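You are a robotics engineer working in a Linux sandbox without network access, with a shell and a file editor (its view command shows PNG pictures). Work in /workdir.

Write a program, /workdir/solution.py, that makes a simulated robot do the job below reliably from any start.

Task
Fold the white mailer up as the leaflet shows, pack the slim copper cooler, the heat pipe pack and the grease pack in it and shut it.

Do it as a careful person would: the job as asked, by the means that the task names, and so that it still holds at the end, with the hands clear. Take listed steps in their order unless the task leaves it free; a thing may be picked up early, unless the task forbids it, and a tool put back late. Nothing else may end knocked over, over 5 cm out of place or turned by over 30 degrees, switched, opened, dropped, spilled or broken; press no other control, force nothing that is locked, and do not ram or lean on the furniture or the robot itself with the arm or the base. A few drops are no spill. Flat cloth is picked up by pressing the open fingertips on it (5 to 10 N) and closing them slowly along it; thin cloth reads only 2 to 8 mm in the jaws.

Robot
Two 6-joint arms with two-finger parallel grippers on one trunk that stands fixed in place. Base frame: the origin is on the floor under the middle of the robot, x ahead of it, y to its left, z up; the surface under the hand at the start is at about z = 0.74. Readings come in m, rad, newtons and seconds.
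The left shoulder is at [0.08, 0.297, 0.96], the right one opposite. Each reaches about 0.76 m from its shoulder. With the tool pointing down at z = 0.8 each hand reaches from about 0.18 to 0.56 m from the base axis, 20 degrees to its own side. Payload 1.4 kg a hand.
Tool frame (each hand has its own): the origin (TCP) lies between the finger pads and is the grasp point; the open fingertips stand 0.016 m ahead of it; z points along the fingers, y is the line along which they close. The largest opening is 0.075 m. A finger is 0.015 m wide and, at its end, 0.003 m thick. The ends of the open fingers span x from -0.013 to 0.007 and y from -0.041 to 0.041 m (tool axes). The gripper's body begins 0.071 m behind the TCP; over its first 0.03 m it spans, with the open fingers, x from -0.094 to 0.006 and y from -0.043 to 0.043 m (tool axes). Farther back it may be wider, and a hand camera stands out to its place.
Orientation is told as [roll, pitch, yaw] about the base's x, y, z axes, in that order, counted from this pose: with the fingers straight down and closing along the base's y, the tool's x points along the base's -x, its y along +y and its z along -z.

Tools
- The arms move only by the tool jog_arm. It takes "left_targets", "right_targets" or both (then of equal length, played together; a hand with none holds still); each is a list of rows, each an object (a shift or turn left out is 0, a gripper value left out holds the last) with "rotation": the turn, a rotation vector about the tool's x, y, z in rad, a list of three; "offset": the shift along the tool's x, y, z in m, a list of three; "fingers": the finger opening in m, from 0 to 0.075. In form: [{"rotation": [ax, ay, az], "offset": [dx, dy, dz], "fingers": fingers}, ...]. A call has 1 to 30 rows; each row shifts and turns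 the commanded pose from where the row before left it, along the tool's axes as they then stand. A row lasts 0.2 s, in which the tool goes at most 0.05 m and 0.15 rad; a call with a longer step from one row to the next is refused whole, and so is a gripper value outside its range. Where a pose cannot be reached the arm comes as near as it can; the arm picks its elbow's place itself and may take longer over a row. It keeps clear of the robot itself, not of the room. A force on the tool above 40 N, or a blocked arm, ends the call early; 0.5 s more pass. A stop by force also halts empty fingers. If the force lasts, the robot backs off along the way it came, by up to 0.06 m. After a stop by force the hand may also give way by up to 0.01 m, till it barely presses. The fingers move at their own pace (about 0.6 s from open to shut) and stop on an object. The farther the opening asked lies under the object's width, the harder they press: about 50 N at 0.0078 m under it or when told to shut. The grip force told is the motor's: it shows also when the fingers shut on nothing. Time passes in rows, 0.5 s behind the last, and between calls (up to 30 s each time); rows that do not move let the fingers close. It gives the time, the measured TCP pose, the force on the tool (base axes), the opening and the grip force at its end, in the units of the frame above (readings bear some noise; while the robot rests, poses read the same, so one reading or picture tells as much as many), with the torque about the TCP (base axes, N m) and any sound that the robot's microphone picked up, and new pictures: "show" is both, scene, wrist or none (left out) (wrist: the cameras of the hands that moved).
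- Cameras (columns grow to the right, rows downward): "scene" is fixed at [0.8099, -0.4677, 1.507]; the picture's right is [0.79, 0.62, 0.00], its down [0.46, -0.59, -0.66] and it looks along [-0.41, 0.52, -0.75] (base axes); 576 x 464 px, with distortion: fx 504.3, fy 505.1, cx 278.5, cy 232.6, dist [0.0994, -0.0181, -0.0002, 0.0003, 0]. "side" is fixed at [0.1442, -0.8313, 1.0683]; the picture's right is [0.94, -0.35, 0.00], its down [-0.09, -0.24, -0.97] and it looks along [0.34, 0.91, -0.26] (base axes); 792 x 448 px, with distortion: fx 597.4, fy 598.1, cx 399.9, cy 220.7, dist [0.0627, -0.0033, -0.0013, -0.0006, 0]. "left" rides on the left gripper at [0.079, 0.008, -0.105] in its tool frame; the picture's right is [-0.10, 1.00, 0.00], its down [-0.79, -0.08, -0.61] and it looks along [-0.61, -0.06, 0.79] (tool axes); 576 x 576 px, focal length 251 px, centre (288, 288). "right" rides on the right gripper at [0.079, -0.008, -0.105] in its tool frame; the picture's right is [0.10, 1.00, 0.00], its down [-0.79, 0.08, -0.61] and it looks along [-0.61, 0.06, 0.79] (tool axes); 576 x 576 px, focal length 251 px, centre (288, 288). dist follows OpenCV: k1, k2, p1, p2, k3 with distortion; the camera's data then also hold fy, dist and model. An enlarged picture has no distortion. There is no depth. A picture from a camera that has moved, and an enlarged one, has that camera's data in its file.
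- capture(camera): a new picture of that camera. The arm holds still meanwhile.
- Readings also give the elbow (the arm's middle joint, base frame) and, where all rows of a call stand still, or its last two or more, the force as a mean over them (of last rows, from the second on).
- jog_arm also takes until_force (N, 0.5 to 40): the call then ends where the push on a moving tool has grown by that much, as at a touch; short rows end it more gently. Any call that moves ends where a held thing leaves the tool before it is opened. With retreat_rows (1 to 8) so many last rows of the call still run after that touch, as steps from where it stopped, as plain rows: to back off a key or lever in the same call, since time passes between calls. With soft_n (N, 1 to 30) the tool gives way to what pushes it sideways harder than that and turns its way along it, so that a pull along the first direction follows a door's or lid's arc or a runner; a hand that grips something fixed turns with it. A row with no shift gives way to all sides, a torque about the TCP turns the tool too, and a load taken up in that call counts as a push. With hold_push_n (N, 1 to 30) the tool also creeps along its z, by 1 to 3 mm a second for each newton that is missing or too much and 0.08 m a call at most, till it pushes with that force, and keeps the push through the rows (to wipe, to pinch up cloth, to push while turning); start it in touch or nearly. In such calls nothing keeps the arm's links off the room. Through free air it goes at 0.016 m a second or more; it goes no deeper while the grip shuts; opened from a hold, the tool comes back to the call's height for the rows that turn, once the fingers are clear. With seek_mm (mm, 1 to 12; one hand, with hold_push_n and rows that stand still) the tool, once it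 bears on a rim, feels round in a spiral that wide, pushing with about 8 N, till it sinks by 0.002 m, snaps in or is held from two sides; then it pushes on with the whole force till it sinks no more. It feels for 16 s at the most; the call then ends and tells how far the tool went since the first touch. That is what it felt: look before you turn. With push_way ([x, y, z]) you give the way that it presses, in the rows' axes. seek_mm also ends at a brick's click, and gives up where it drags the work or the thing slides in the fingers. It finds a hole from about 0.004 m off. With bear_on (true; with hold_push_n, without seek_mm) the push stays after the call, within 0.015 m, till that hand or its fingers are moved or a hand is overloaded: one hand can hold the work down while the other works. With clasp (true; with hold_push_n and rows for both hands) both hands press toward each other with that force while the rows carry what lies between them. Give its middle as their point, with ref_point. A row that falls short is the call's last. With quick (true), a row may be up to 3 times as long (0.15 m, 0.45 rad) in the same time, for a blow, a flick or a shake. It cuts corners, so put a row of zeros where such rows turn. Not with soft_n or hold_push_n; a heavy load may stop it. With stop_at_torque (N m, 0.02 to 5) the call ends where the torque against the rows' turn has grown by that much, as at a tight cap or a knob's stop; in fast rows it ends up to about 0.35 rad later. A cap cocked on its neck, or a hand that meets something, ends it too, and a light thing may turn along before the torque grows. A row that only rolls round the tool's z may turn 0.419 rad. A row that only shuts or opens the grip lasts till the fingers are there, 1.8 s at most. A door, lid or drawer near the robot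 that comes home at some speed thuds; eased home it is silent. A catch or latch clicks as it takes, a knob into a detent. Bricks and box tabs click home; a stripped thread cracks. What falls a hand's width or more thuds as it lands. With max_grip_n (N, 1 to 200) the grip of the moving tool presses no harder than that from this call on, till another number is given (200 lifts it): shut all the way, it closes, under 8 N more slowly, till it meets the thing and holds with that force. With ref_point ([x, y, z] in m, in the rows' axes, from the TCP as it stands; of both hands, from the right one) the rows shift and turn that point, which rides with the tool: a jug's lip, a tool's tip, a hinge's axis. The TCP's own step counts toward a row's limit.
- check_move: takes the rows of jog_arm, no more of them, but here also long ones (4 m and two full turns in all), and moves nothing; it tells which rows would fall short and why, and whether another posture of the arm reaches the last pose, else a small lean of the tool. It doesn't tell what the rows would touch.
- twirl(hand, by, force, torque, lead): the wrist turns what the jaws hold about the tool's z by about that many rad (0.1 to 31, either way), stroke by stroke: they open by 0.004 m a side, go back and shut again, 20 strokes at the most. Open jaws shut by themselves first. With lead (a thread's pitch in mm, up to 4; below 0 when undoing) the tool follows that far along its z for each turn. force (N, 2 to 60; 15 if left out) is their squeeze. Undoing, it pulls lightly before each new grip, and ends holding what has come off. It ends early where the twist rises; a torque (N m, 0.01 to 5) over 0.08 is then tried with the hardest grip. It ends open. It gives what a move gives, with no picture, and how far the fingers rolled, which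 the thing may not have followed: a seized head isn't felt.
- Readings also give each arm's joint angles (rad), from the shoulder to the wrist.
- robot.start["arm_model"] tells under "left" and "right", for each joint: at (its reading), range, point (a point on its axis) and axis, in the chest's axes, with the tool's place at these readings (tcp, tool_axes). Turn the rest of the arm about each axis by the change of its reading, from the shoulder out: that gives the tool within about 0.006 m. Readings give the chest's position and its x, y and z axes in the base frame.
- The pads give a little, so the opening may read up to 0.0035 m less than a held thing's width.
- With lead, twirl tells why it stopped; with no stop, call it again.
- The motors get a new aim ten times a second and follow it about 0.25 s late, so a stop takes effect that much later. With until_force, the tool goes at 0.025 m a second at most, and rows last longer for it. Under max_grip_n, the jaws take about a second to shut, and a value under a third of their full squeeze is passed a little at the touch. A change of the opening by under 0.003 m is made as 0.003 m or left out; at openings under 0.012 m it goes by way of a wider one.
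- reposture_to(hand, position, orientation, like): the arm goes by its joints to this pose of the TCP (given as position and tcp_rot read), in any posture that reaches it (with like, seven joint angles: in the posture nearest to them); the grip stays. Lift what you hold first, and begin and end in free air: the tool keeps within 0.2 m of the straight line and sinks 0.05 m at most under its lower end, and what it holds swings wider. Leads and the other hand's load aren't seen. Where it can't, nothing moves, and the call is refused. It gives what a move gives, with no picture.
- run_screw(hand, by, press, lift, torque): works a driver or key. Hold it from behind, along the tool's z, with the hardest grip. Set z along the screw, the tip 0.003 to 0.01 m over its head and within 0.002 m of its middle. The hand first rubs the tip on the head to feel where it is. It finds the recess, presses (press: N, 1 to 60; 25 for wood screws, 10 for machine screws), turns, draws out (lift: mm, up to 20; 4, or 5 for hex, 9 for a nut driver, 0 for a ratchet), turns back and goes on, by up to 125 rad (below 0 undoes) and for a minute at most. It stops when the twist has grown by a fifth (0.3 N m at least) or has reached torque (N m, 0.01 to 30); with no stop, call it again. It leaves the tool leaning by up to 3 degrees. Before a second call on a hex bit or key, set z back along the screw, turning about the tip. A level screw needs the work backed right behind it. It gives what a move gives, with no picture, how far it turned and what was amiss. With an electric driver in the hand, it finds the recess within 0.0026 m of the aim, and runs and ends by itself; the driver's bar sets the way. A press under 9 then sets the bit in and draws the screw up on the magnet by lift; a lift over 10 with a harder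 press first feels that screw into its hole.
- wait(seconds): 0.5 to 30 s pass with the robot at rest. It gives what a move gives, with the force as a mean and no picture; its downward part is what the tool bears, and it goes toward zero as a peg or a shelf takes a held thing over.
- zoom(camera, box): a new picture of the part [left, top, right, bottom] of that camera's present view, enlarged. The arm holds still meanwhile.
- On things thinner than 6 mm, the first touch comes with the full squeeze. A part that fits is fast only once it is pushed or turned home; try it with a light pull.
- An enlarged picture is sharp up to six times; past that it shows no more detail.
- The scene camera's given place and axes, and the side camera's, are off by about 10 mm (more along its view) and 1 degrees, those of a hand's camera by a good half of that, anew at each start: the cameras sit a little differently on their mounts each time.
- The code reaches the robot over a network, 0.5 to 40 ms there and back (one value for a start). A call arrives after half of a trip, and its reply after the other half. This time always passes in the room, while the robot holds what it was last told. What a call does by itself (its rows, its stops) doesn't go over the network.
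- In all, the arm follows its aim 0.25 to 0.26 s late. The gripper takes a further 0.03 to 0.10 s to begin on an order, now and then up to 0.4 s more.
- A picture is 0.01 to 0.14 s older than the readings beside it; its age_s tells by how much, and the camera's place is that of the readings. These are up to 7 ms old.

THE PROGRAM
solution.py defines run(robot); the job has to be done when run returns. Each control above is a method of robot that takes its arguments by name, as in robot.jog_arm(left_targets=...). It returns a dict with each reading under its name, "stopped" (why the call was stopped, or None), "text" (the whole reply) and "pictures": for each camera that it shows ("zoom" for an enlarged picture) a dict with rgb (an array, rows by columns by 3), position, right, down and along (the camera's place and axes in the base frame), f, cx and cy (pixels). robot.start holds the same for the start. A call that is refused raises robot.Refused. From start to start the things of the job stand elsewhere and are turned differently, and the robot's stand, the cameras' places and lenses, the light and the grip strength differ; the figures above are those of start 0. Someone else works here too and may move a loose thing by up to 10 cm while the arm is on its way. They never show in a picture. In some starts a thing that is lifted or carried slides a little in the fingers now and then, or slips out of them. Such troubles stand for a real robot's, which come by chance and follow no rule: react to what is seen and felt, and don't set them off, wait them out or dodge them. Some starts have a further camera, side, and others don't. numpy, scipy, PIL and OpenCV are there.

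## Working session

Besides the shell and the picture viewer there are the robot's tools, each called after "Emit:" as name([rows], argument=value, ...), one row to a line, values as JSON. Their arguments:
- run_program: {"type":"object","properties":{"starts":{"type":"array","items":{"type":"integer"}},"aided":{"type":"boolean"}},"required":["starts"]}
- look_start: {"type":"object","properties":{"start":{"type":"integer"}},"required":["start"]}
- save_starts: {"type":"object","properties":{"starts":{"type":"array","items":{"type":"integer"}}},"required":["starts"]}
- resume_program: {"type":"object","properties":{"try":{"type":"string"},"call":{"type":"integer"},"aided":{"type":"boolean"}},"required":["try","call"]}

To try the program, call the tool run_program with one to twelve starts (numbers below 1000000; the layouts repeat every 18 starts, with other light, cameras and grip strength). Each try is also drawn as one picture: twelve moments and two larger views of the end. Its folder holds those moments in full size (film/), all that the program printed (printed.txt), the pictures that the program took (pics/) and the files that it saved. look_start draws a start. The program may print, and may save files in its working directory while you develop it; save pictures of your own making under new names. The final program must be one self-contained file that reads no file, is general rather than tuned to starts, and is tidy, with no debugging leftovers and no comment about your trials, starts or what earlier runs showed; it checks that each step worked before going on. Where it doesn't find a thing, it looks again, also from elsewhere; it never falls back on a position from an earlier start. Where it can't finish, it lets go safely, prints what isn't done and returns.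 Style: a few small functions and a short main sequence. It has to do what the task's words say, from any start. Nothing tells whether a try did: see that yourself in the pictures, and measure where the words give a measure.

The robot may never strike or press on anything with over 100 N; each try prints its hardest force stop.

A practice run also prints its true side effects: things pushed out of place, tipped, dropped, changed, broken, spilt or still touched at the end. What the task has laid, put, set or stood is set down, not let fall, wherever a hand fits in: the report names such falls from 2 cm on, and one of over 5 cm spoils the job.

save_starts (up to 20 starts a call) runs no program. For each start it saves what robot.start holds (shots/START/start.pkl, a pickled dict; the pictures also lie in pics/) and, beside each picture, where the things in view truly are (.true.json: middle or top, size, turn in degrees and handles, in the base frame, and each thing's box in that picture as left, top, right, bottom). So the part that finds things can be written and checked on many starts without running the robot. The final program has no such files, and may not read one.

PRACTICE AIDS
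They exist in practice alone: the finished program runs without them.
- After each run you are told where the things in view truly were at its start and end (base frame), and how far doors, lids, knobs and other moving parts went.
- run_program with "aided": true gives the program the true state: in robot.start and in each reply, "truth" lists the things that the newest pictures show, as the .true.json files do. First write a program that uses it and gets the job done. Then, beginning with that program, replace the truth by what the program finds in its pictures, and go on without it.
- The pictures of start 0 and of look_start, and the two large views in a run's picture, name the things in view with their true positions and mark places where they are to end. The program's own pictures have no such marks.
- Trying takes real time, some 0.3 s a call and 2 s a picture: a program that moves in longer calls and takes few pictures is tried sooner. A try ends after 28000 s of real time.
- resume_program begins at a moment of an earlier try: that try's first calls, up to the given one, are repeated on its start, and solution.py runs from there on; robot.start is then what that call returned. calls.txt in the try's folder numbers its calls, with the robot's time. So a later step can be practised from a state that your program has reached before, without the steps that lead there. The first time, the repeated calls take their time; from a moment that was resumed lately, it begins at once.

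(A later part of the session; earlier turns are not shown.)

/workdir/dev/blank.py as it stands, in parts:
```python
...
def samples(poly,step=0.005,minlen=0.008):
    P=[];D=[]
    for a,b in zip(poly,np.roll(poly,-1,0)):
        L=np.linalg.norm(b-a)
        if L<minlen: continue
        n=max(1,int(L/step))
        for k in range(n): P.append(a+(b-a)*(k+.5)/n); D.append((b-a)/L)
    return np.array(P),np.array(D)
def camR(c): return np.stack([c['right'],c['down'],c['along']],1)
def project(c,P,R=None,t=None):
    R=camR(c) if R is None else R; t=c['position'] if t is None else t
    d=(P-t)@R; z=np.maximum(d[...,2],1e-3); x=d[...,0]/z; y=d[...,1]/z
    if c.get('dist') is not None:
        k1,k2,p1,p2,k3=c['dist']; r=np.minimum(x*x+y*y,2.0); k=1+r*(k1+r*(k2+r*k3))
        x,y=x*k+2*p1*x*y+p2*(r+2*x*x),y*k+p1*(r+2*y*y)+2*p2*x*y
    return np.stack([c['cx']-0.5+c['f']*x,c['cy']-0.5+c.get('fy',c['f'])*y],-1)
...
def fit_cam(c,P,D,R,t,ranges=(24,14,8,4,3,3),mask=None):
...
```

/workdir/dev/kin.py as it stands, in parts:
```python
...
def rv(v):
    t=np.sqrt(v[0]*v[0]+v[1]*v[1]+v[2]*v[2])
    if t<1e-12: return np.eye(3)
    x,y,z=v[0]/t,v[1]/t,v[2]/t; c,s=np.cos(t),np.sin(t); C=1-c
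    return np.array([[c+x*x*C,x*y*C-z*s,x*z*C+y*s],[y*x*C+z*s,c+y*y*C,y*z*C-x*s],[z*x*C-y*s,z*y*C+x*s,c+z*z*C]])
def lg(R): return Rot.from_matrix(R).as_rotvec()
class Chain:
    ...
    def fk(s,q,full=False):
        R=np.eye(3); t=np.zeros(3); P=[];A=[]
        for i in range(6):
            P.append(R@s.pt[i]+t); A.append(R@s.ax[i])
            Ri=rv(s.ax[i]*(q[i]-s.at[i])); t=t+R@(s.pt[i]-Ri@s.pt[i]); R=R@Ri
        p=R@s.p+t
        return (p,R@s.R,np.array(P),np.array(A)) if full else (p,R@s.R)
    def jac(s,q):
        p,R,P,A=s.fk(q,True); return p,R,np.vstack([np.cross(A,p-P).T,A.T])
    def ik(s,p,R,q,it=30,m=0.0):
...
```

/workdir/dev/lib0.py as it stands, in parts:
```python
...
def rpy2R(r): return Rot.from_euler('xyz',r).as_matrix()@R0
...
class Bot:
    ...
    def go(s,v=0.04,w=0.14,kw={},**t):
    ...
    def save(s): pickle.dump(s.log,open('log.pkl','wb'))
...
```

```bash
cd /workdir; cat > dev/an_cal.py <<'EOF'
import sys; sys.path.insert(0,'dev')
from kin import *; from blank import *; from lib0 import rpy2R
import pickle
np.set_printoptions(precision=1,suppress=True,linewidth=170)
poses=pickle.load(open('dev/poses.pkl','rb')); out={}
for s in (4,5,13):
    x0,y0,a=poses[s]; Rm=rv([0,0,a]); P,D=samples(OUT)
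    P=np.c_[P,0*P[:,0]+T]@Rm.T+[x0,y0,TABLE]; D=np.c_[D,0*D[:,0]]@Rm.T
    L=pickle.load(open(f'runs/005_start{s}/log.pkl','rb')); Q=pickle.load(open(f'runs/005_start{s}/q.pkl','rb'))
    res=[]
    for (n,c,r,_),qq in zip(L[2:],Q):
        best=None
        for d in [(0,0,0),(.05,0,0),(-.05,0,0),(0,.05,0),(0,-.05,0),(0,0,.05),(0,0,-.05)]:
            o=fit_cam(c,P,D,camR(c)@rv(d),c['position'].copy())
            if best is None or o[3].sum()>best[3].sum(): best=o
        R,t,Hs,good,rr,q=best
        h=n[:-2]; res.append((h,qq[1],qq[2],r,c['position'],camR(c),t,R,Hs,good.sum()))
        if s==4: print(n,good.sum(),'%.2f'%np.sqrt(np.mean(rr[good]**2)),(t-c['position'])*1e3,np.degrees(lg(R@camR(c).T)),'qerr',np.degrees(np.array(r[h+'_joint angles'])[J]-qq[2]),np.sign(qq[2]-qq[1]).astype(int))
    out[s]=res
pickle.dump(out,open('dev/cal.pkl','wb'))
EOF
python3 dev/an_cal.py
```

```text
left00 216 0.29 [11.4  7.1 -4.8] [ 1.3  3.6 -2.4] qerr [-0.2 -1.6  1.8 -0.6  1.1 -0.4] [ 1  1 -1 -1 -1  1]
left01 112 0.25 [ 4.7  4.6 -8.9] [ 0.4  3.3 -3. ] qerr [ 0.2  1.  -1.2  1.4  1.2 -2.2] [-1 -1  1 -1 -1  1]
left02 200 0.41 [12.5  6.5 -9.2] [ 1.3  2.5 -2. ] qerr [-0.1 -2.1  2.  -3.6  0.8  1.3] [ 1  1 -1  1 -1 -1]
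left03 261 0.38 [10.4  0.2 -5.4] [-0.2  3.  -1.7] qerr [ 0.2  1.1 -0.4  0.8  2.2  2.6] [-1 -1  1 -1 -1 -1]
left04 176 0.32 [ 7.8 10.4 -8.8] [ 0.3  3.4 -3.1] qerr [-0.4 -1.4  1.4 -1.  -2.1 -2.8] [ 1  1 -1 -1  1  1]
left05 188 0.32 [ 10.6  13.1 -10.3] [ 2.4  3.5 -2.7] qerr [-0.2 -1.5  0.9 -2.9 -2.4 -1.1] [ 1  1 -1  1  1  1]
left06 208 0.31 [15.8  8.5 -5.7] [ 3.4  3.6 -1.7] qerr [-0.4  2.2 -0.9  1.5  0.5  2.4] [ 1 -1  1 -1 -1 -1]
left07 160 0.29 [13.2  5.8 -5.8] [ 4.6  2.3 -2.4] qerr [ 0.3 -1.3  0.9  0.9  1.5 -1.3] [-1  1 -1 -1 -1  1]
left08 172 0.32 [10.3  1.6 -5.9] [ 1.   2.7 -2.1] qerr [ 0.1 -0.4 -0.7 -1.7  1.7  1.8] [-1 -1  1  1 -1 -1]
left09 121 0.25 [13.   4.7 -6.2] [ 3.   3.3 -2.5] qerr [ 0.  -2.1  2.1  0.2 -2.4 -0.6] [ 1  1 -1 -1  1  1]
left10 186 0.37 [11.4 10.8 -8.4] [ 2.2  3.2 -3.3] qerr [ 0.3  2.2 -1.2  1.5  1.4 -2.4] [-1 -1  1  1 -1  1]
left11 132 0.21 [ 9.8  7.3 -8.1] [ 1.   3.  -2.7] qerr [ 0.  -2.2  2.7 -3.7 -1.1 -1.2] [-1  1 -1  1  1  1]
left12 223 0.34 [12.9  8.3 -5.9] [ 1.9  3.7 -1.8] qerr [-0.4  2.1 -0.9  1.1 -1.5  2.1] [ 1 -1  1  1  1 -1]
left13 151 0.28 [ 13.8   3.6 -12. ] [ 4.4  2.2 -1.6] qerr [-0.3  2.1 -1.3  2.6 -0.6  2.5] [ 1 -1  1 -1  1 -1]
left14 210 0.33 [15.4  5.3 -7.6] [ 2.1  3.4 -2.5] qerr [ 0.1 -1.4  1.1 -2.2 -1.2 -1.7] [-1  1 -1  1  1  1]
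left15 194 0.39 [  6.5   4.3 -10.6] [ 0.8  3.4 -3. ] qerr [ 0.4  2.  -0.9  2.3  1.7 -2.4] [-1 -1  1 -1 -1  1]
left16 147 0.35 [10.4  3.6 -6.1] [ 2.2  2.6 -1.8] qerr [-0.4 -2.   1.9 -1.6 -0.8  1.9] [ 1  1 -1  1  1 -1]
left17 227 0.32 [ 12.8  10.2 -10.1] [ 1.8  2.7 -2.8] qerr [-0.4 -1.5  0.6 -1.6 -1.1 -2.5] [ 1  1 -1  1  1  1]
left18 256 0.34 [14.5 10.2 -4.9] [ 2.4  3.9 -1.7] qerr [-0.6  2.  -1.   1.2 -1.5  1.7] [ 1 -1  1 -1  1 -1]
left19 172 0.30 [10.2  5.2 -8.8] [ 2.8  2.6 -1.9] qerr [ 0.1  1.6 -0.9  0.8  1.5  2.8] [ 1 -1  1 -1 -1 -1]
left20 160 0.33 [ 12.7   3.2 -12. ] [ 3.4  3.2 -2.1] qerr [ 0.1 -0.8  0.4  1.9 -2.   2. ] [-1  1 -1 -1  1 -1]
left21 159 0.38 [10.2  3.7 -6. ] [ 2.   3.  -2.8] qerr [ 0.2  2.2 -1.2  1.7  1.4 -1.3] [-1 -1  1 -1 -1  1]
right00 210 0.39 [ 6.3 -8.1 -1.1] [-1.5  2.3  0.4] qerr [-0.  -0.3 -0.   1.1  0.9 -1.4] [ 1  1  1 -1 -1  1]
right01 151 0.37 [ 4.5 -5.5 -2.2] [-1.5  2.6  0.4] qerr [ 0.  -1.1  1.1  1.6  2.3  1.2] [-1  1 -1 -1 -1 -1]
right02 128 0.37 [ 7.2 -7.8 -1.1] [-2.1  2.9 -0.1] qerr [-0.4  1.6 -0.9  2.5 -1.7  2.2] [ 1 -1  1 -1  1 -1]
right03 245 0.38 [ 7.4 -8.4 -0.7] [-2.  2.  1.] qerr [ 0.3 -1.2  0.7 -0.8  1.7 -2.2] [-1  1 -1  1 -1  1]
right04 175 0.34 [ 9.4 -5.  -4.1] [-3.   1.7 -0.2] qerr [-0.2 -1.6  1.2 -1.7 -1.8  1.5] [ 1  1 -1  1  1 -1]
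right05 160 0.39 [  4.2 -12.3  -1.7] [-3.   3.   0.4] qerr [-0.1  2.3 -0.5  3.9  2.2  1.6] [-1 -1  1 -1 -1 -1]
right06 197 0.36 [ 4.7 -3.1 -2.9] [-1.7  1.8  0. ] qerr [ 0.4 -1.8  1.7 -3.8  1.   2.2] [-1  1 -1  1 -1 -1]
right07 119 0.27 [ 7.9 -6.2 -5.3] [-2.5  1.5  0.7] qerr [ 0.4 -1.  -0.3 -1.4 -1.4 -2.1] [ 1 -1  1  1  1  1]
right08 231 0.32 [ 2.5 -8.  -2.2] [-1.9  2.7  0.9] qerr [-0.1  1.7 -1.2  3.9  1.9 -1.5] [-1 -1  1 -1 -1  1]
right09 202 0.31 [ 9.  -7.  -1.6] [-1.7  1.8  0.1] qerr [-0.3 -1.6  1.5 -3.2 -1.7 -0.5] [ 1  1 -1  1  1 -1]
right10 157 0.26 [ 7.2 -6.1 -4.4] [-2.7  3.1  0.3] qerr [ 0.3  1.7 -0.9  4.5 -1.5  2.9] [-1 -1  1 -1  1 -1]
right11 230 0.35 [ 9.2 -5.1 -3.1] [-2.3  1.7  0.1] qerr [-0.3 -2.5  2.4 -2.7  1.3 -1.3] [ 1  1 -1  1 -1  1]
right12 169 0.39 [ 3.9 -7.4  0.2] [-1.9  2.9  0.5] qerr [ 0.1  1.7 -1.1  3.3  2.5  0.3] [-1 -1  1 -1 -1 -1]
right13 139 0.27 [  7.4 -10.4  -4.9] [-3.6  2.   1.2] qerr [ 0.  -0.5  0.5  2.6 -2.  -0.8] [ 1  1  1 -1  1  1]
right14 190 0.33 [ 7.4 -5.4 -2.1] [-1.7  1.6 -0. ] qerr [ 0.  -0.9 -0.1 -3.7  1.2  1.5] [-1  1 -1  1 -1 -1]
right15 137 0.28 [ 6.5 -9.5 -0.2] [-1.6  2.6  0.6] qerr [-0.2 -1.8  1.  -1.3 -1.3 -2.6] [-1  1 -1  1  1  1]
right16 211 0.30 [ 3.2 -7.1 -2. ] [-2.3  2.7  0.5] qerr [ 0.3  1.8 -0.9  2.   1.7  2.5] [-1 -1  1 -1 -1 -1]
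right17 169 0.34 [ 8.2 -7.4 -1.5] [-1.3  2.5  0.6] qerr [-0.5 -2.   1.5 -3.5 -2.  -2.1] [ 1  1 -1  1  1  1]
right18 229 0.38 [ 7.8 -7.5 -2.3] [-3.3  2.1  0.2] qerr [-0.3  1.5 -0.7  2.   0.8  1.7] [ 1 -1  1 -1 -1 -1]
right19 203 0.34 [ 8.5 -6.7 -6.4] [-2.7  1.7 -0.2] qerr [-0.5 -1.6  1.5 -1.2 -1.8  2. ] [ 1  1 -1  1  1 -1]
right20 140 0.31 [ 4.7 -7.1 -1. ] [-2.1  2.4  0.8] qerr [ 0.  -1.8  0.7  1.4  0.9 -1.3] [-1  1 -1 -1 -1  1]
right21 159 0.26 [  5.7 -11.8  -5.7] [-2.6  2.4  1.1] qerr [-0.4 -0.7  0.6 -2.1 -1.6 -2.7] [ 1 -1 -1  1  1  1]
```

```bash
cd /workdir; cat > dev/an_cal2.py <<'EOF'
import sys; sys.path.insert(0,'dev')
from kin import *; from blank import *; from lib0 import rpy2R
import pickle
from scipy.optimize import least_squares
np.set_printoptions(precision=2,suppress=True,linewidth=190)
out=pickle.load(open('dev/cal.pkl','rb'))
def grav(ch,q):
    p,R,P,A=ch.fk(q,True)
    com=[P[1],(P[1]+P[2])/2,(P[2]+P[3])/2,(P[3]+P[4])/2,P[5],p+R@[-.044,0,-.09]]; m=[0,1.2,1.0,0.45,0.4,0.6]
    return np.array([sum(A[i]@np.cross(com[k]-P[i],[0,0,-9.81*m[k]]) for k in range(i,6)) for i in range(6)])
for s,res in out.items():
    d=pickle.load(open(f'shots/{s}/start.pkl','rb'))
    for h in('left','right'):
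        ch=Chain(d['arm_model'][h],np.array([0,0,0.96])); D=[r for r in res if r[0]==h and r[9]>90]
        qs=[np.array(r[3][h+'_joint angles'])[J] for r in D]; G=[grav(ch,q) for q in qs]
        mt=[]
        for r in D:
            p,R=np.array(r[3][h+'_position']),rpy2R(r[3][h+'_tcp_rot']); mt.append((R.T@(r[4]-p),R.T@r[5]))
        mp=np.mean([m[0] for m in mt],0); mR=Rot.from_matrix([m[1] for m in mt]).mean().as_matrix()
        if s==4: print(mp*1e3,(mR*100).T)
        def model(x,i,mode):
            r=D[i]; q=qs[i]+x[:6]
            if mode>=1: q=q+x[12:18]*G[i]
            if mode>=2: q=q+x[18:24]*np.tanh(G[i]/0.05)
            if mode>=3: q=q+x[24:30]*np.sign(r[2]-r[1])
            p,R=ch.fk(q); 
            if mode>=4: p=p+x[30:33]; 
            return p+R@(mp+x[6:9]),R@mR@rv(x[9:12])
        for mode in range(5):
            def f(x,raw=False):
                o=[]
                for i,r in enumerate(D):
                    t,R=model(x,i,mode); e=np.r_[t-r[6],lg(r[7].T@R)]
                    tip=mR.T@([0,0,.016]-mp)
                    o.append(np.r_[((t+R@tip)-(r[6]+r[7]@tip))*1e3,np.degrees(e[3:])*3])
                return np.array(o) if raw else np.r_[np.ravel(o),x*5]
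            x=least_squares(f,np.zeros(33),loss='soft_l1').x; e=f(x,True)
            print(s,h,mode,'tip rms',np.sqrt((e[:,:3]**2).mean(0)),'deg',np.sqrt((e[:,3:]**2).mean(0))/3, ('off',np.degrees(x[:6]),x[6:9]*1e3,np.degrees(x[9:12])) if mode==1 and 0 else '')
            if mode in(1,3): print('      off',np.degrees(x[:6]),'cam',x[6:9]*1e3,np.degrees(x[9:12]),'flex',np.degrees(x[13:17]),*(('bg',np.degrees(x[19:24]),'bd',np.degrees(x[24:30])) if mode==3 else ()))
print(np.mean(G,0),np.std(G,0))
EOF
python3 dev/an_cal2.py
```

```text
[  79.31    7.84 -104.23] [[ -9.83  99.52  -0.16]
 [-78.63  -7.86 -61.29]
 [-61.    -5.9   79.02]]
4 left 0 tip rms [1.96 3.36 1.95] deg [0.45 0.37 0.47] 
4 left 1 tip rms [1.64 3.22 0.91] deg [0.37 0.39 0.43] 
      off [-1.51  4.37 -2.42  3.47 -0.77 -1.89] cam [-3.01  0.49  7.58] [ 0.55 -1.04  1.57] flex [-0.19 -0.11  1.33  0.96]
4 left 2 tip rms [1.59 3.18 0.94] deg [0.35 0.41 0.41] 
4 left 3 tip rms [1.33 2.35 0.72] deg [0.38 0.34 0.21] 
      off [-1.59  2.06 -2.41  3.99 -0.86 -1.94] cam [-1.94  0.46  9.16] [ 0.49 -1.02  1.65] flex [-0.16  0.29  1.18 -0.38] bg [ 2.06 -2.41 -0.06  0.24  1.3 ] bd [-0.22  0.03  0.22 -0.2  -0.12 -0.3 ]
4 left 4 tip rms [0.89 0.92 0.53] deg [0.21 0.21 0.19] 
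[  79.47   -8.07 -104.18] [[  9.71  99.53   0.14]
 [-78.6    7.76 -61.34]
 [-61.06   5.84  78.98]]
4 right 0 tip rms [2.02 2.34 2.01] deg [0.41 0.53 0.3 ] 
4 right 1 tip rms [1.16 2.33 1.69] deg [0.41 0.39 0.27] 
      off [-1.31  1.68  0.07  1.91 -0.44 -0.86] cam [-1.6  -1.91  2.83] [ 0.43  0.59 -0.61] flex [-0.06 -0.23  1.73  0.05]
4 right 2 tip rms [1.21 2.3  1.68] deg [0.41 0.38 0.26] 
4 right 3 tip rms [1.24 2.04 1.58] deg [0.35 0.32 0.2 ] 
      off [-1.32  0.73 -0.47  2.26 -0.46 -0.88] cam [-1.5  -1.84  2.71] [ 0.32  0.59 -0.63] flex [-0.03 -0.04  1.19 -0.88] bg [ 0.73 -0.47 -0.08  0.13  3.09] bd [-0.13 -0.02  0.14 -0.11 -0.17 -0.19]
4 right 4 tip rms [0.79 1.07 1.6 ] deg [0.25 0.27 0.2 ] 
5 left 0 tip rms [3.34 2.88 3.3 ] deg [0.62 0.41 0.52] 
5 left 1 tip rms [2.18 2.54 1.38] deg [0.85 0.51 0.53] 
      off [-1.67  3.99 -3.65  5.04 -0.68 -1.06] cam [-6.12  1.99 11.01] [-0.48 -0.72  0.75] flex [-0.18 -0.04  1.21 -0.25]
5 left 2 tip rms [2.13 2.66 1.41] deg [0.81 0.51 0.49] 
5 left 3 tip rms [1.96 1.99 1.32] deg [0.82 0.46 0.42] 
      off [-1.64  2.15 -2.16  5.13 -0.66 -1.12] cam [-5.53  1.75  9.63] [-0.49 -0.63  0.9 ] flex [-0.18  0.06  1.09 -3.58] bg [ 2.15 -2.16 -0.09  0.69 -1.02] bd [-0.21  0.02  0.14 -0.11 -0.23 -0.28]
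5 left 4 tip rms [1.05 0.64 0.5 ] deg [0.24 0.21 0.22] 
5 right 0 tip rms [2.62 2.87 2.4 ] deg [0.4  0.37 0.39] 
5 right 1 tip rms [2.11 2.5  1.28] deg [0.49 0.51 0.31] 
      off [ 0.82 -5.61  5.36 -5.02  0.01  2.39] cam [ 0.28  4.97 -8.54] [-0.03 -1.52  1.77] flex [ 0.26 -0.14  0.54  3.45]
5 right 2 tip rms [2.04 2.39 1.27] deg [0.52 0.52 0.31] 
5 right 3 tip rms [1.94 2.55 1.32] deg [0.45 0.44 0.3 ] 
      off [ 0.85 -2.68  2.6  -5.11 -0.02  2.45] cam [ 0.24  4.84 -8.97] [-0.03 -1.55  1.82] flex [ 0.24 -0.09  0.    2.73] bg [-2.68  2.6   0.17  0.02 -1.01] bd [-0.06 -0.06 -0.02 -0.09 -0.15 -0.2 ]
5 right 4 tip rms [0.83 0.9  1.09] deg [0.18 0.2  0.18] 
13 left 0 tip rms [1.32 1.21 1.37] deg [0.4  0.39 0.26] 
13 left 1 tip rms [1.18 1.18 1.1 ] deg [0.41 0.23 0.29] 
      off [ 0.62 -2.12  3.38 -2.46  0.77 -0.77] cam [-0.15 -7.24  5.11] [ 0.73 -0.4   0.73] flex [ 0.1  -0.33  1.26  1.52]
13 left 2 tip rms [1.21 1.16 1.08] deg [0.41 0.22 0.29] 
13 left 3 tip rms [0.92 1.13 1.  ] deg [0.39 0.22 0.28] 
      off [ 0.62 -1.06  1.53 -2.54  0.83 -0.79] cam [ 0.12 -7.37  4.19] [ 0.7  -0.45  0.71] flex [ 0.11 -0.27  0.97  1.68] bg [-1.06  1.53  0.1  -0.08 -0.79] bd [-0.11 -0.1  -0.03 -0.09 -0.09 -0.08]
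13 left 4 tip rms [0.63 0.78 1.11] deg [0.21 0.19 0.2 ] 
13 right 0 tip rms [2.29 2.77 1.51] deg [0.56 0.4  0.41] 
13 right 1 tip rms [1.56 2.6  1.1 ] deg [0.54 0.42 0.45] 
      off [-1.02  0.78 -1.34  1.6  -0.53  0.91] cam [-9.52  4.02  7.32] [ 0.44 -0.83  0.48] flex [-0.05  0.04  1.25 -0.48]
13 right 2 tip rms [1.56 2.61 1.1 ] deg [0.53 0.41 0.45] 
13 right 3 tip rms [1.1  1.92 0.85] deg [0.47 0.48 0.37] 
      off [-1.02  0.39 -1.03  1.54 -0.71  0.92] cam [-9.45  3.67  6.25] [ 0.42 -0.95  0.4 ] flex [-0.03  0.2   1.31 -0.74] bg [ 0.39 -1.03 -0.03 -0.18 -0.29] bd [-0.24 -0.02  0.13 -0.02 -0.37 -0.21]
13 right 4 tip rms [0.88 1.13 0.88] deg [0.36 0.47 0.36] 
[ 0.    8.24  4.6   0.25 -0.01 -0.  ] [0.   1.87 0.4  0.28 0.13 0.  ]
```

```bash
cd /workdir; cat > dev/an_cal3.py <<'EOF'
import sys; sys.path.insert(0,'dev')
from kin import *; from blank import *; from lib0 import rpy2R
import pickle,copy
from scipy.optimize import least_squares
np.set_printoptions(precision=2,suppress=True,linewidth=220)
out=pickle.load(open('dev/cal.pkl','rb'))
def grav(ch,q):
    p,R,P,A=ch.fk(q,True)
    com=[P[1],(P[1]+P[2])/2,(P[2]+P[3])/2,(P[3]+P[4])/2,P[5],p+R@[-.044,0,-.09]]; m=[0,1.2,1.0,0.45,0.4,0.6]
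    return np.array([sum(A[i]@np.cross(com[k]-P[i],[0,0,-9.81*m[k]]) for k in range(i,6)) for i in range(6)])
for s,res in out.items():
    d=pickle.load(open(f'shots/{s}/start.pkl','rb'))
    for h in('left','right'):
        ch=Chain(d['arm_model'][h],np.array([0,0,0.96])); D=[r for r in res if r[0]==h and r[9]>90]
        qs=[np.array(r[3][h+'_joint angles'])[J] for r in D]; G=[grav(ch,q) for q in qs]; G=[g-[0,8,4.6,0,0,0] for g in G]
        mt=[]
        for r in D:
            p,R=np.array(r[3][h+'_position']),rpy2R(r[3][h+'_tcp_rot']); mt.append((R.T@(r[4]-p),R.T@r[5]))
        mp=np.mean([m[0] for m in mt],0); mR=Rot.from_matrix([m[1] for m in mt]).mean().as_matrix()
        def model(x,i,mode):
            r=D[i]; q=qs[i]+x[:6]
            if 'f' in mode: q=q+x[12:18]*G[i]*[0,1,1,1,1,0]
            if 'g' in mode: q=q+x[18:24]*np.tanh(G[i]/0.1)*[0,0,0,1,1,0]
            if 'd' in mode: q=q+x[24:30]*np.sign(r[2]-r[1])
            p,R=ch.fk(q); 
            if 'r' in mode: B=rv([x[33],x[34],0]); p=B@(p-ch.pt[0])+ch.pt[0]; R=B@R
            if 't' in mode: p=p+x[30:33]; 
            return p+R@(mp+x[6:9]),R@mR@rv(x[9:12])
        for mode in ['t','r','tr','trf','trfgd']:
            def f(x,raw=False):
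                o=[];w=[]
                for i,r in enumerate(D):
                    t,R=model(x,i,mode); e=np.r_[t-r[6],lg(r[7].T@R)]
                    tip=mR.T@([0,0,.016]-mp)
                    o.append(np.r_[((t+R@tip)-(r[6]+r[7]@tip))*1e3,np.degrees(e[3:])*3])
                return np.array(o) if raw else np.r_[np.ravel(o),x*25]
            x=least_squares(f,np.zeros(35),loss='soft_l1').x; e=f(x,True)
            print(s,h,mode,'tip',np.sqrt((e[:,:3]**2).mean(0)),'deg',np.sqrt((e[:,3:]**2).mean(0))/3)
        print('      off',np.degrees(x[:6]),'cam',x[6:9]*1e3,np.degrees(x[9:12]),'flex',np.degrees(x[13:17]),'bg',np.degrees(x[21:23]),'\n      bd',np.degrees(x[24:30]),'base',x[30:33]*1e3,np.degrees(x[33:35]))
EOF
python3 dev/an_cal3.py
```

```text
4 left t tip [1.2  0.93 0.89] deg [0.37 0.31 0.42]
4 left r tip [1.97 3.43 1.83] deg [0.46 0.33 0.44]
4 left tr tip [1.23 0.94 0.86] deg [0.37 0.29 0.41]
4 left trf tip [1.19 0.97 0.79] deg [0.28 0.28 0.41]
4 left trfgd tip [0.88 0.92 0.49] deg [0.21 0.22 0.18]
      off [-0.03 -0.05  0.21  3.05 -0.81 -1.22] cam [-3.49 -0.05  8.48] [ 0.49 -0.74  0.87] flex [0.05 0.1  0.72 0.88] bg [0.14 0.09] 
      bd [-0.12 -0.05  0.12 -0.15 -0.07 -0.33] base [15.33  1.45 -3.76] [ 0.08 -0.14]
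4 right t tip [1.09 1.21 1.73] deg [0.36 0.43 0.31]
4 right r tip [2.15 2.28 1.67] deg [0.42 0.51 0.34]
4 right tr tip [1.22 1.14 1.04] deg [0.34 0.4  0.29]
4 right trf tip [0.99 1.21 0.91] deg [0.24 0.26 0.27]
4 right trfgd tip [0.78 1.13 0.66] deg [0.18 0.17 0.16]
      off [-0.18  1.41  0.55  1.19 -1.23 -0.24] cam [-1.71 -0.77  2.  ] [ 0.21  0.25 -0.1 ] flex [-0.02 -0.07  0.54  0.71] bg [0.42 0.01] 
      bd [-0.11 -0.09  0.02 -0.19 -0.22 -0.22] base [10.46 -3.8   1.79] [-0.21 -1.3 ]
5 left t tip [1.53 1.1  0.96] deg [0.33 0.31 0.35]
5 left r tip [3.23 3.04 3.22] deg [0.56 0.45 0.44]
5 left tr tip [1.53 1.08 0.95] deg [0.32 0.31 0.35]
5 left trf tip [1.37 0.96 0.81] deg [0.26 0.27 0.32]
5 left trfgd tip [1.03 0.63 0.46] deg [0.25 0.19 0.21]
      off [ 0.17 -0.09 -0.24  4.84 -0.72 -0.27] cam [-6.16  0.34  7.  ] [-0.75 -0.02  0.32] flex [ 0.11 -0.12  0.65 -0.23] bg [0.16 0.29] 
      bd [-0.14 -0.11  0.02 -0.15 -0.15 -0.31] base [18.63  4.79 -8.87] [-0.31 -0.52]
5 right t tip [1.28 0.97 1.1 ] deg [0.26 0.26 0.36]
5 right r tip [2.69 2.79 2.  ] deg [0.41 0.4  0.41]
5 right tr tip [1.37 0.96 0.83] deg [0.25 0.29 0.35]
5 right trf tip [1.24 0.89 0.78] deg [0.22 0.27 0.3 ]
5 right trfgd tip [0.89 0.9  0.69] deg [0.18 0.15 0.17]
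      off [-0.1   0.52  0.25 -4.07 -0.68  2.25] cam [ 0.57  3.57 -9.54] [ 0.13 -1.22  1.36] flex [ 0.03 -0.02  0.41  0.52] bg [0.18 0.14] 
      bd [-0.12 -0.06 -0.04 -0.08 -0.19 -0.28] base [-13.92  -4.77   2.27] [-0.13 -0.78]
13 left t tip [1.04 0.91 1.35] deg [0.28 0.33 0.23]
13 left r tip [1.3  1.16 0.92] deg [0.36 0.36 0.21]
13 left tr tip [1.08 0.76 0.85] deg [0.29 0.3  0.23]
13 left trf tip [1.   0.74 0.62] deg [0.22 0.21 0.21]
13 left trfgd tip [0.74 0.65 0.52] deg [0.18 0.19 0.12]
      off [-0.11 -0.1   0.53 -1.55  0.25 -1.08] cam [ 0.29 -6.16  2.66] [ 0.65 -0.7   0.81] flex [ 0.07 -0.32  0.91  0.93] bg [ 0.1  -0.03] 
      bd [-0.1  -0.08 -0.04 -0.09 -0.1  -0.18] base [-4.68 -2.6  -5.3 ] [ 0.04 -1.02]
13 right t tip [1.66 1.44 1.3 ] deg [0.48 0.4  0.43]
13 right r tip [2.21 2.66 1.65] deg [0.56 0.39 0.43]
13 right tr tip [1.59 1.44 1.18] deg [0.48 0.39 0.47]
13 right trf tip [1.34 1.4  1.19] deg [0.36 0.37 0.44]
13 right trfgd tip [0.95 1.24 0.7 ] deg [0.29 0.46 0.33]
      off [-0.08  0.34  0.51  1.43 -0.96  1.42] cam [-9.75  3.53  4.35] [ 0.26 -1.33  0.63] flex [0.08 0.2  1.   0.98] bg [-0.05  0.02] 
      bd [-0.12 -0.07  0.15 -0.03 -0.16 -0.21] base [ 9.21 -1.93 -3.46] [ 0.31 -1.13]
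```

```bash
cd /workdir; cat > solution.py <<'EOF'
import sys; sys.path.insert(0,'/workdir/dev')
from lib0 import *
from kin import Chain,J
def run(robot):
    sys.stdout=open('out.txt','w')
    b=Bot(robot)
    ch={h:Chain(robot.start['arm_model'][h],np.array([0,0,0.96])) for h in('left','right')}
    data=[]
    for x,z in((0.3,0.88),(0.5,0.88)):
        b.go(left=([x,0.2,z],rpy2R([0,0,-0.2]),None),right=([x,-0.25,z],rpy2R([0.4,0,0.2]),None))
        q={h:ch[h].ik(*b.cmd[h],np.array(b.last[h+'_joint angles'])[J])[0] for h in ch}
        seq=[1]*6+[0]*3+[-1]*8+[0]*3+[4,0,0,0,-4,0,0,0]
        for k in seq:
            for h in ch: q[h]=q[h]+k*np.radians([0.2,-0.7,0.6,1,1,1])*[1 if h=='left' else -1,1,1,1,1,1]
            b.go(**{h:(*ch[h].fk(q[h]),None) for h in ch})
            data.append((k,{h:(q[h].copy(),np.array(b.last[h+'_joint angles'])[J],b.last[h+'_ft_force']) for h in ch}))
    pickle.dump(data,open('q.pkl','wb')); sys.stdout.flush()
EOF
```

```text
(no output)
```

Emit:
run_program(starts=[4])

```text
start 4: the program ran to its end; ended at 45 s after 58 calls; force stops 0; side effects: none; picture: runs/006_start4/film.png
truly, at the start (base frame, m): white mailer middle [0.359, 0.013, 0.741], turned -90.0 degrees; slim copper cooler middle [0.464, 0.322, 0.748], turned 128.0 degrees; white mailer inside top [0.363, 0.013, 0.743], turned -90.0 degrees; heat pipe pack middle [0.448, -0.297, 0.748], turned -32.0 degrees; grease pack middle [0.633, 0.233, 0.748], turned -173.0 degrees; white mailer right outer wall middle [0.358, -0.115, 0.741], turned to -0.0 degrees (shut 90.0, open 0.0); white mailer right front ear middle [0.269, -0.101, 0.741], turned to -0.0 degrees (shut 90.0, open 0.0); white mailer right wall top middle [0.358,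 -0.152, 0.741], turned to 0.0 degrees (shut 90.0, open 0.0); white mailer right inner wall middle [0.358, -0.189, 0.741], turned to 0.0 degrees (shut 90.0, open 0.0); white mailer right back ear middle [0.448, -0.103, 0.741], turned to 0.0 degrees (shut 90.0, open 0.0); white mailer front wall middle [0.269, 0.014, 0.741], turned to 0.0 degrees (shut 90.0, open 0.0); white mailer back wall middle [0.45, 0.012, 0.741], turned to -0.0 degrees (shut 90.0, open 0.0); white mailer right lid wing middle [0.538, -0.096, 0.741], turned to 0.0 degrees (shut 90.0, open 0.0); white mailer left front ear middle [0.271, 0.129, 0.741], turned to -0.0 degrees (shut 90.0, open 0.0); white mailer lid middle [0.539, 0.011, 0.741], turned to -0.0 degrees (shut 90.0, open 0.0); white mailer left outer wall middle [0.361, 0.14, 0.741], turned to -0.0 degrees (shut 90.0, open 0.0)
truly, at the end (base frame, m): white mailer middle [0.359, 0.013, 0.741], turned -90.0 degrees; slim copper cooler middle [0.464, 0.322, 0.748], turned 128.0 degrees; white mailer inside top [0.363, 0.013, 0.743], turned -90.0 degrees; heat pipe pack middle [0.448, -0.297, 0.748], turned -32.0 degrees; grease pack middle [0.633, 0.233, 0.748], turned -173.0 degrees; white mailer left lid wing middle [0.54, 0.119, 0.741], turned to 0.0 degrees (shut 90.0, open 0.0); white mailer left back ear middle [0.45, 0.127, 0.741], turned to 0.0 degrees (shut 90.0, open 0.0); white mailer left inner wall middle [0.361, 0.215, 0.741], turned to 0.0 degrees (shut 90.0, open 0.0); white mailer left wall top middle [0.361, 0.178, 0.741], turned to 0.0 degrees (shut 90.0, open 0.0); white mailer right lid wing middle [0.538, -0.096, 0.741], turned to 0.0 degrees (shut 90.0, open 0.0); white mailer right back ear middle [0.448,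 -0.103, 0.741], turned to 0.0 degrees (shut 90.0, open 0.0); white mailer left outer wall middle [0.361, 0.14, 0.741], turned to -0.0 degrees (shut 90.0, open 0.0); white mailer right inner wall middle [0.358, -0.189, 0.741], turned to 0.0 degrees (shut 90.0, open 0.0); white mailer right wall top middle [0.358, -0.152, 0.741], turned to 0.0 degrees (shut 90.0, open 0.0); white mailer lid middle [0.539, 0.011, 0.741], turned to -0.0 degrees (shut 90.0, open 0.0); white mailer right outer wall middle [0.358, -0.115, 0.741], turned to -0.0 degrees (shut 90.0, open 0.0)
truly, parts that move: white mailer right outer wall turns from 90 (shut) to 0 (open) degrees: -0 at the start, -0 to -0 on the way, -0 at the end; white mailer right front ear turns from 90 (shut) to 0 (open) degrees: -0 at the start, -0 to -0 on the way, -0 at the end; white mailer right wall top turns from 90 (shut) to 0 (open) degrees: 0 at the start, 0 to 0 on the way, 0 at the end; white mailer right inner wall turns from 90 (shut) to 0 (open) degrees: 0 at the start, 0 to 0 on the way, 0 at the end; white mailer right back ear turns from 90 (shut) to 0 (open) degrees: 0 at the start, 0 to 0 on the way, 0 at the end; white mailer front wall turns from 90 (shut) to 0 (open) degrees: 0 at the start, 0 to 0 on the way, 0 at the end; white mailer back wall turns from 90 (shut) to 0 (open) degrees: -0 at the start, -0 to -0 on the way, -0 at the end; white mailer right lid wing turns from 90 (shut) to 0 (open) degrees: 0 at the start, 0 to 0 on the way, 0 at the end
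```

```bash
cd /workdir; d=$(ls -d runs/* | tail -1); python3 -c "
import pickle,numpy as np
np.set_printoptions(precision=1,suppress=True,linewidth=220)
for k,d in pickle.load(open('$d/q.pkl','rb')):
    print('%2d'%k,*[' '.join('%5.1f'%v for v in np.degrees(d[h][1]-d[h][0]))+' |' for h in d])
"
```

```text
 1  -0.1  -0.4   0.5  -0.1  -1.0  -0.8 |   0.3  -0.1  -0.8   0.2  -0.1   0.0 |
 1  -0.2   0.3  -0.2  -0.9  -1.3  -1.0 |   0.4   0.6  -1.0  -0.7  -1.0  -1.0 |
 1  -0.4   1.0  -0.7  -1.1  -1.3  -0.9 |   0.4   1.2  -0.8  -1.2  -1.0  -1.1 |
 1  -0.5   1.5  -0.7  -1.0  -1.4  -1.1 |   0.4   1.3  -0.4  -1.6  -1.1  -1.0 |
 1  -0.3   1.2  -0.7  -1.2  -1.1  -1.0 |   0.5   1.4  -0.8  -1.3  -1.0  -0.9 |
 1  -0.2   1.5  -0.6  -1.3  -1.1  -0.8 |   0.5   1.6  -0.8  -1.1  -1.1  -0.9 |
 0  -0.2   1.3  -0.5  -1.2  -0.9  -0.8 |   0.5   1.6  -0.8  -1.0  -0.9  -0.7 |
 0  -0.2   1.3  -0.5  -1.2  -0.9  -0.8 |   0.5   1.6  -0.8  -1.0  -0.9  -0.7 |
 0  -0.2   1.3  -0.5  -1.2  -0.9  -0.8 |   0.5   1.6  -0.8  -1.0  -0.9  -0.7 |
-1  -0.0   0.8   0.1  -0.3  -0.0   0.2 |   0.3   0.9  -0.2  -0.1  -0.1   0.2 |
-1  -0.0   0.1   0.7   0.6   0.8   0.8 |   0.1   0.3   0.4   0.8   0.8   0.7 |
-1   0.2  -0.6   0.8   1.1   1.2   1.0 |   0.0  -0.4   1.0   1.3   1.0   0.7 |
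-1   0.2  -0.7   0.6   1.3   1.2   0.9 |  -0.1  -1.1   1.2   1.0   1.1   0.8 |
-1   0.3  -0.7   0.6   1.2   1.0   1.0 |  -0.2  -0.9   1.0   1.1   1.1   1.0 |
-1   0.4  -1.1   1.1   1.0   1.2   1.2 |  -0.2  -1.1   1.2   0.9   1.3   1.0 |
-1   0.6  -1.1   0.6   1.3   1.2   0.9 |  -0.4  -0.8   1.0   1.1   1.2   0.8 |
-1   0.6  -1.4   1.1   1.2   1.4   1.1 |  -0.4  -1.0   1.2   1.0   1.0   0.9 |
 0   0.4  -1.2   1.0   1.0   1.0   0.9 |  -0.4  -1.0   1.2   0.8   0.9   0.8 |
 0   0.4  -1.2   1.0   1.0   1.0   0.7 |  -0.4  -1.0   1.2   0.8   0.9   0.7 |
 0   0.4  -1.2   1.0   1.0   1.0   0.7 |  -0.4  -1.0   1.2   0.8   0.9   0.7 |
 4   0.1   1.4  -0.6  -1.3  -1.4  -1.1 |   0.1   1.6  -0.4  -1.8  -1.4  -1.4 |
 0   0.1   1.4  -0.5  -0.9  -0.9  -0.4 |   0.1   1.4  -0.4  -1.4  -1.0  -1.0 |
 0   0.1   1.4  -0.5  -0.9  -0.9  -0.4 |   0.1   1.4  -0.4  -1.4  -1.0  -1.0 |
 0   0.1   1.4  -0.5  -0.9  -0.9  -0.4 |   0.1   1.4  -0.4  -1.4  -1.0  -1.0 |
-4   0.5  -1.3   1.2   1.4   1.7   1.7 |  -0.3  -1.3   1.6   1.3   1.3   1.4 |
 0   0.5  -1.3   1.2   0.9   1.2   1.1 |  -0.1  -1.3   1.4   0.9   0.9   0.9 |
 0   0.5  -1.3   1.2   0.9   1.2   1.1 |  -0.1  -1.3   1.4   0.9   0.9   0.9 |
 0   0.5  -1.3   1.2   0.9   1.2   1.1 |  -0.1  -1.3   1.3   0.9   0.9   0.9 |
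 1   0.2  -0.8   0.8  -0.9  -1.0  -0.1 |   0.2   0.2   0.3  -3.3  -1.1  -1.0 |
 1   0.0  -0.0  -0.1  -1.2  -1.1  -0.8 |   0.1   1.0  -0.6  -4.0  -1.2  -1.1 |
 1  -0.1   0.7  -0.3  -1.6  -1.2  -1.1 |   0.2   1.8   0.5  -4.7  -1.2  -1.0 |
 1  -0.2   1.5   0.4  -2.4  -1.2  -1.0 |   0.4   0.8   2.1  -5.3  -1.0  -0.7 |
 1  -0.3   2.3  -0.2  -3.2  -1.1  -0.8 |   0.6   1.4   1.7  -6.3  -1.8  -1.5 |
 1  -0.5   1.7   0.8  -4.1  -1.1  -1.0 |   0.7   0.7   3.2  -7.0  -2.1  -1.8 |
 0  -0.5   1.7   0.8  -4.1  -0.9  -0.8 |   0.5   0.7   3.2  -7.0  -2.0  -1.6 |
 0  -0.4   1.7   0.7  -4.1  -0.9  -0.8 |   0.5   0.7   3.2  -7.0  -2.0  -1.6 |
 0  -0.4   1.7   0.7  -4.1  -0.9  -0.8 |   0.5   0.7   3.2  -7.0  -2.0  -1.6 |
-1  -0.2   0.9   0.1  -3.2  -0.0   0.1 |   0.5  -0.3   3.0  -6.4  -1.1  -0.6 |
-1  -0.1   0.1   1.0  -2.4   0.8   0.8 |   0.4  -1.1   2.8  -5.6  -0.2   0.1 |
-1   0.0  -0.7   1.3  -1.7   1.3   1.1 |   0.2  -1.8   3.0  -4.7   0.1   0.2 |
-1   0.0  -1.3   0.1  -0.9   1.2   1.0 |   0.1  -2.2   2.5  -3.9   0.3   0.1 |
-1   0.2  -1.1   0.0  -0.3   1.2   0.9 |  -0.1  -2.2   3.0  -3.1   0.2   0.4 |
-1   0.3  -1.5   0.3   0.4   1.1   0.7 |  -0.1  -2.1   2.8  -2.3  -0.1  -0.0 |
-1   0.3  -1.6   0.5   1.1   1.1   1.0 |  -0.2  -2.7   3.2  -2.1  -0.0   0.2 |
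-1   0.4  -2.0   0.9   0.4   1.2   0.8 |  -0.1  -2.0   2.5  -2.1  -0.1   0.1 |
 0   0.4  -1.7   0.9   0.4   1.1   0.7 |  -0.1  -1.9   2.3  -2.1  -0.1  -0.0 |
 0   0.4  -1.7   0.9   0.4   1.1   0.7 |  -0.0  -1.9   2.3  -2.1  -0.1  -0.0 |
 0   0.4  -1.7   0.9   0.4   1.1   0.7 |  -0.0  -1.9   2.2  -2.1  -0.1  -0.0 |
 4  -0.2   1.4  -1.5  -1.0  -1.2  -1.1 |   0.4   1.1   1.0  -4.0  -2.4  -2.0 |
 0  -0.2   1.4  -1.4  -0.9  -1.0  -0.9 |   0.4   1.1   1.0  -4.0  -1.8  -1.7 |
 0  -0.2   1.4  -1.4  -0.9  -1.0  -0.9 |   0.4   1.1   1.0  -4.0  -1.8  -1.7 |
 0  -0.2   1.4  -1.4  -0.9  -1.0  -0.8 |   0.4   1.1   1.0  -4.0  -1.8  -1.7 |
-4   0.2  -1.1  -0.8   1.8   1.2   0.9 |  -0.1  -1.8   3.1  -1.7   0.2   0.4 |
 0   0.2  -1.1   0.0   0.6   0.9   0.6 |  -0.0  -1.8   3.0  -1.8  -0.1   0.2 |
 0   0.2  -1.1   0.0   0.6   0.9   0.6 |  -0.0  -1.8   3.0  -1.8  -0.1   0.2 |
 0   0.2  -1.1   0.0   0.6   0.9   0.6 |  -0.0  -1.8   3.0  -1.8  -0.1   0.2 |
```

```bash
cd /workdir; d=$(ls -d runs/* | tail -1); python3 -c "
import pickle,numpy as np,sys
sys.path.insert(0,'dev')
from kin import *
np.set_printoptions(precision=1,suppress=True,linewidth=220)
st=pickle.load(open('shots/4/start.pkl','rb'))
ch={h:Chain(st['arm_model'][h],np.array([0,0,0.96])) for h in('left','right')}
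D=pickle.load(open('$d/q.pkl','rb'))
for k,d in D[28:48:2]:
    print('%2d'%k,*[(np.degrees(d[h][0]),np.degrees(d[h][1])[1:4],(ch[h].fk(d[h][1])[0]-ch[h].fk(d[h][0])[0])*1e3,d[h][2]) for h in ['right']])
for s in (4,5,13):
  Q=pickle.load(open(f'runs/005_start{s}/q.pkl','rb'))
  for h in ('left','right'):
    A=np.array([np.r_[q1,q1-q0,np.array(r[h+'_joint angles'])[J]-q1] for hh,q0,q1,r in Q if hh==h])
    o=[]
    for j in range(6):
        ok=abs(A[:,6+j])>0.06
        X=np.c_[np.ones(len(A)),np.sign(A[:,6+j]),A[:,6+j]][ok]; c=np.linalg.lstsq(X,A[ok,12+j],rcond=None)[0]
        o.append('b%4.1f f%4.1f v%4.1f s%3.1f'%(*np.degrees(c),np.degrees(np.std(X@c-A[ok,12+j]))))
    print(s,h[0],' | '.join(o))
"
```

```text
 1 (array([ -0.7,  60.3,  39. ,  86.6,  68.6, -12. ]), array([60.5, 39.3, 83.3]), array([11.8,  3.6, -5.1]), [-3.0, -1.0, -2.6])
 1 (array([ -1.1,  58.9,  40.2,  88.6,  70.6, -10. ]), array([60.7, 40.7, 83.9]), array([ 14.6,   4.2, -19. ]), [15.2, -0.8, -1.5])
 1 (array([-1.5, 57.5, 41.4, 90.6, 72.6, -8. ]), array([58.9, 43.1, 84.3]), array([ 17. ,   8.2, -22.1]), [15.2, -0.3, -0.6])
 0 (array([-1.7, 56.8, 42. , 91.6, 73.6, -7. ]), array([57.5, 45.2, 84.6]), array([ 14.8,   8. , -23. ]), [12.9, 0.2, -0.3])
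 0 (array([-1.7, 56.8, 42. , 91.6, 73.6, -7. ]), array([57.5, 45.2, 84.6]), array([ 14.8,   8. , -23. ]), [12.4, 0.4, 0.1])
-1 (array([-1.3, 58.2, 40.8, 89.6, 71.6, -9. ]), array([57.1, 43.6, 84. ]), array([13.1,  3.2, -7.8]), [-10.9, 0.9, -3.5])
-1 (array([ -0.9,  59.6,  39.6,  87.6,  69.6, -11. ]), array([57.4, 42.1, 83.7]), array([8.9, 0.3, 3.2]), [-10.6, 0.6, -1.1])
-1 (array([ -0.5,  61. ,  38.4,  85.6,  67.6, -13. ]), array([58.9, 41.2, 83.3]), array([ 1.9, -0.8,  4. ]), [-13.9, 0.0, -1.1])
-1 (array([ -0.1,  62.4,  37.2,  83.6,  65.6, -15. ]), array([60.4, 39.7, 81.5]), array([ 2.4, -0.7,  4.8]), [-14.6, 1.2, -1.6])
 0 (array([ -0.1,  62.4,  37.2,  83.6,  65.6, -15. ]), array([60.5, 39.5, 81.5]), array([3. , 0.1, 4.7]), [-13.8, 0.1, -0.8])
4 l b-0.0 f-0.3 v 0.2 s0.1 | b 0.2 f-2.1 v 1.0 s0.4 | b 0.3 f-1.3 v 0.1 s0.5 | b-0.6 f-1.2 v-1.6 s0.9 | b-0.1 f-1.1 v-1.4 s0.4 | b 0.2 f-1.2 v-0.9 s0.4
4 r b-0.1 f-0.2 v 0.3 s0.2 | b-0.1 f-0.7 v-1.9 s0.6 | b 0.3 f-0.5 v-0.6 s0.5 | b 0.1 f-1.2 v-2.0 s0.7 | b-0.1 f-1.5 v-0.3 s0.4 | b 0.1 f-1.3 v-0.7 s0.4
5 l b 0.0 f-0.4 v 0.3 s0.2 | b 0.1 f-1.6 v 0.2 s0.5 | b-0.1 f-1.0 v-0.2 s0.6 | b-0.0 f-0.4 v-2.5 s0.9 | b 0.3 f-0.8 v-1.5 s0.6 | b 0.1 f-1.2 v-0.8 s0.2
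5 r b 0.0 f-0.3 v 0.2 s0.1 | b 0.1 f-1.9 v 0.7 s0.3 | b 0.3 f-0.9 v 0.3 s0.8 | b 0.0 f-0.9 v-1.1 s1.1 | b 0.0 f-1.0 v-1.7 s0.3 | b 0.0 f-1.5 v-0.5 s0.3
13 l b 0.0 f-0.3 v 0.1 s0.1 | b 0.0 f-1.2 v-0.8 s0.4 | b 0.2 f-0.7 v-1.0 s0.6 | b-0.1 f-1.4 v-1.2 s0.8 | b 0.1 f-0.8 v-1.4 s0.6 | b 0.0 f-1.2 v-0.7 s0.4
13 r b 0.1 f-0.4 v 0.1 s0.1 | b 0.2 f-1.8 v 1.0 s0.3 | b 0.2 f-0.7 v-1.0 s0.6 | b 0.2 f-1.5 v-1.2 s0.7 | b-0.0 f-1.3 v-1.0 s0.4 | b-0.1 f-1.2 v-0.9 s0.4
```

```bash
cd /workdir; python3 -c "
import pickle,numpy as np,sys
sys.path.insert(0,'dev')
from kin import *
np.set_printoptions(precision=2,suppress=True,linewidth=220)
for s in (4,5,13):
  st=pickle.load(open(f'shots/{s}/start.pkl','rb'))
  Q=pickle.load(open(f'runs/005_start{s}/q.pkl','rb'))
  for h in ('left','right'):
    ch=Chain(st['arm_model'][h],np.array([0,0,0.96]))
    A=[];B=[]
    for hh,q0,q1,r in Q:
        if hh!=h: continue
        q=np.array(r[h+'_joint angles'])[J]; A.append(q-q1); B.append(ch.jac(q)[2].T@np.r_[r[h+'_ft_force'],r[h+'_moment']])
    A=np.array(A);B=np.array(B)
    print(s,h,(A*B).sum(0)/(A*A).sum(0),'tau',abs(B).mean(0),'corr',np.array([np.corrcoef(A[:,j],B[:,j])[0,1] for j in range(6)]))
"
```

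```text
4 left [-47.5  -24.95 107.58 -44.58   2.71   2.16] tau [0.52 0.8  2.64 1.97 0.13 0.23] corr [-0.4  -0.89  0.92 -0.72  0.49  0.27]
4 right [ 79.02 -24.8  122.24 -27.06   2.04   3.99] tau [0.59 0.88 2.58 1.9  0.15 0.19] corr [ 0.52 -0.67  0.87 -0.75  0.25  0.52]
5 left [ 26.07 -22.75 116.79 -29.98   2.63   2.68] tau [0.58 0.99 2.45 1.72 0.21 0.2 ] corr [ 0.21 -0.59  0.95 -0.46  0.28  0.4 ]
5 right [ 72.91 -24.22 104.91 -32.66   1.14   2.63] tau [0.54 1.01 2.42 1.85 0.17 0.21] corr [ 0.44 -0.59  0.82 -0.5   0.13  0.3 ]
13 left [ 28.63 -34.86 115.94 -36.1    1.22   1.13] tau [0.52 1.08 2.81 2.04 0.17 0.21] corr [ 0.21 -0.79  0.96 -0.58  0.12  0.1 ]
13 right [ 66.14 -32.6  130.73 -34.88   3.34   2.98] tau [0.58 0.94 2.91 2.08 0.23 0.23] corr [ 0.71 -0.89  0.97 -0.59  0.36  0.33]
```

```bash
cd /workdir; cat > dev/cal4.py <<'EOF'
# temporary calibration of start 4 for the physics experiments
import sys; sys.path.insert(0,'/workdir/dev')
from kin import *; from blank import *; from lib0 import rpy2R
import pickle
from scipy.optimize import least_squares
np.set_printoptions(precision=2,suppress=True,linewidth=220)
s=4
res=pickle.load(open('dev/cal.pkl','rb'))[s]; d=pickle.load(open(f'shots/{s}/start.pkl','rb'))
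L=pickle.load(open('runs/005_start4/log.pkl','rb'))
ims=[]
for h in('left','right'):
    st=np.stack([c['rgb'] for n,c,_,_ in L if n.startswith(h)]); med=np.percentile(st,70,axis=0).astype('u1')
    ims.append(cv2.resize(med[230:330,190:390],None,fx=5,fy=5,interpolation=cv2.INTER_CUBIC))
    c=[c for n,c,_,_ in L if n.startswith(h)][0]; r=[r for n,c,r,_ in L if n.startswith(h)][0]
    p,R=np.array(r[h+'_position']),rpy2R(r[h+'_tcp_rot'])
    for y in(-.0375,.0375,-.0405,.0405):
        for x in(.007,-.003):
            u=(project(c,p+R@[x,y,.016])+0.5-[190,230])*5; cv2.circle(ims[-1],tuple(int(v) for v in u),3,(255,0,0) if x>0 else (255,255,0),-1)
cv2.imwrite('pics/m.png',np.vstack(ims)[...,::-1])
EOF
python3 dev/cal4.py; cd runs/003_start4; python3 -c "
from PIL import Image
import numpy as np
W=Image.new('RGB',(1800,900))
for j,(f,b) in enumerate([('g5',(350,150,650,400)),('g3',(250,150,550,400)),('g1',(160,160,520,440))]):
    a=np.array(Image.open(f+'.png').crop(b)).astype(float)/255
    W.paste(Image.fromarray((a**0.5*255).astype('u1')).resize((600,500),Image.LANCZOS),(j*600,0))
W.paste(Image.open('/workdir/pics/m.png').resize((400,400)),(0,500))
m=Image.open('/workdir/pics/m.png')
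W.paste(m.crop((0,0,1000,400)).resize((900,360)),(0,520)); W.paste(m.crop((0,500,1000,900)).resize((900,360)),(900,520))
W.save('/workdir/pics/m2.png')"
```

```text
(no output)
```

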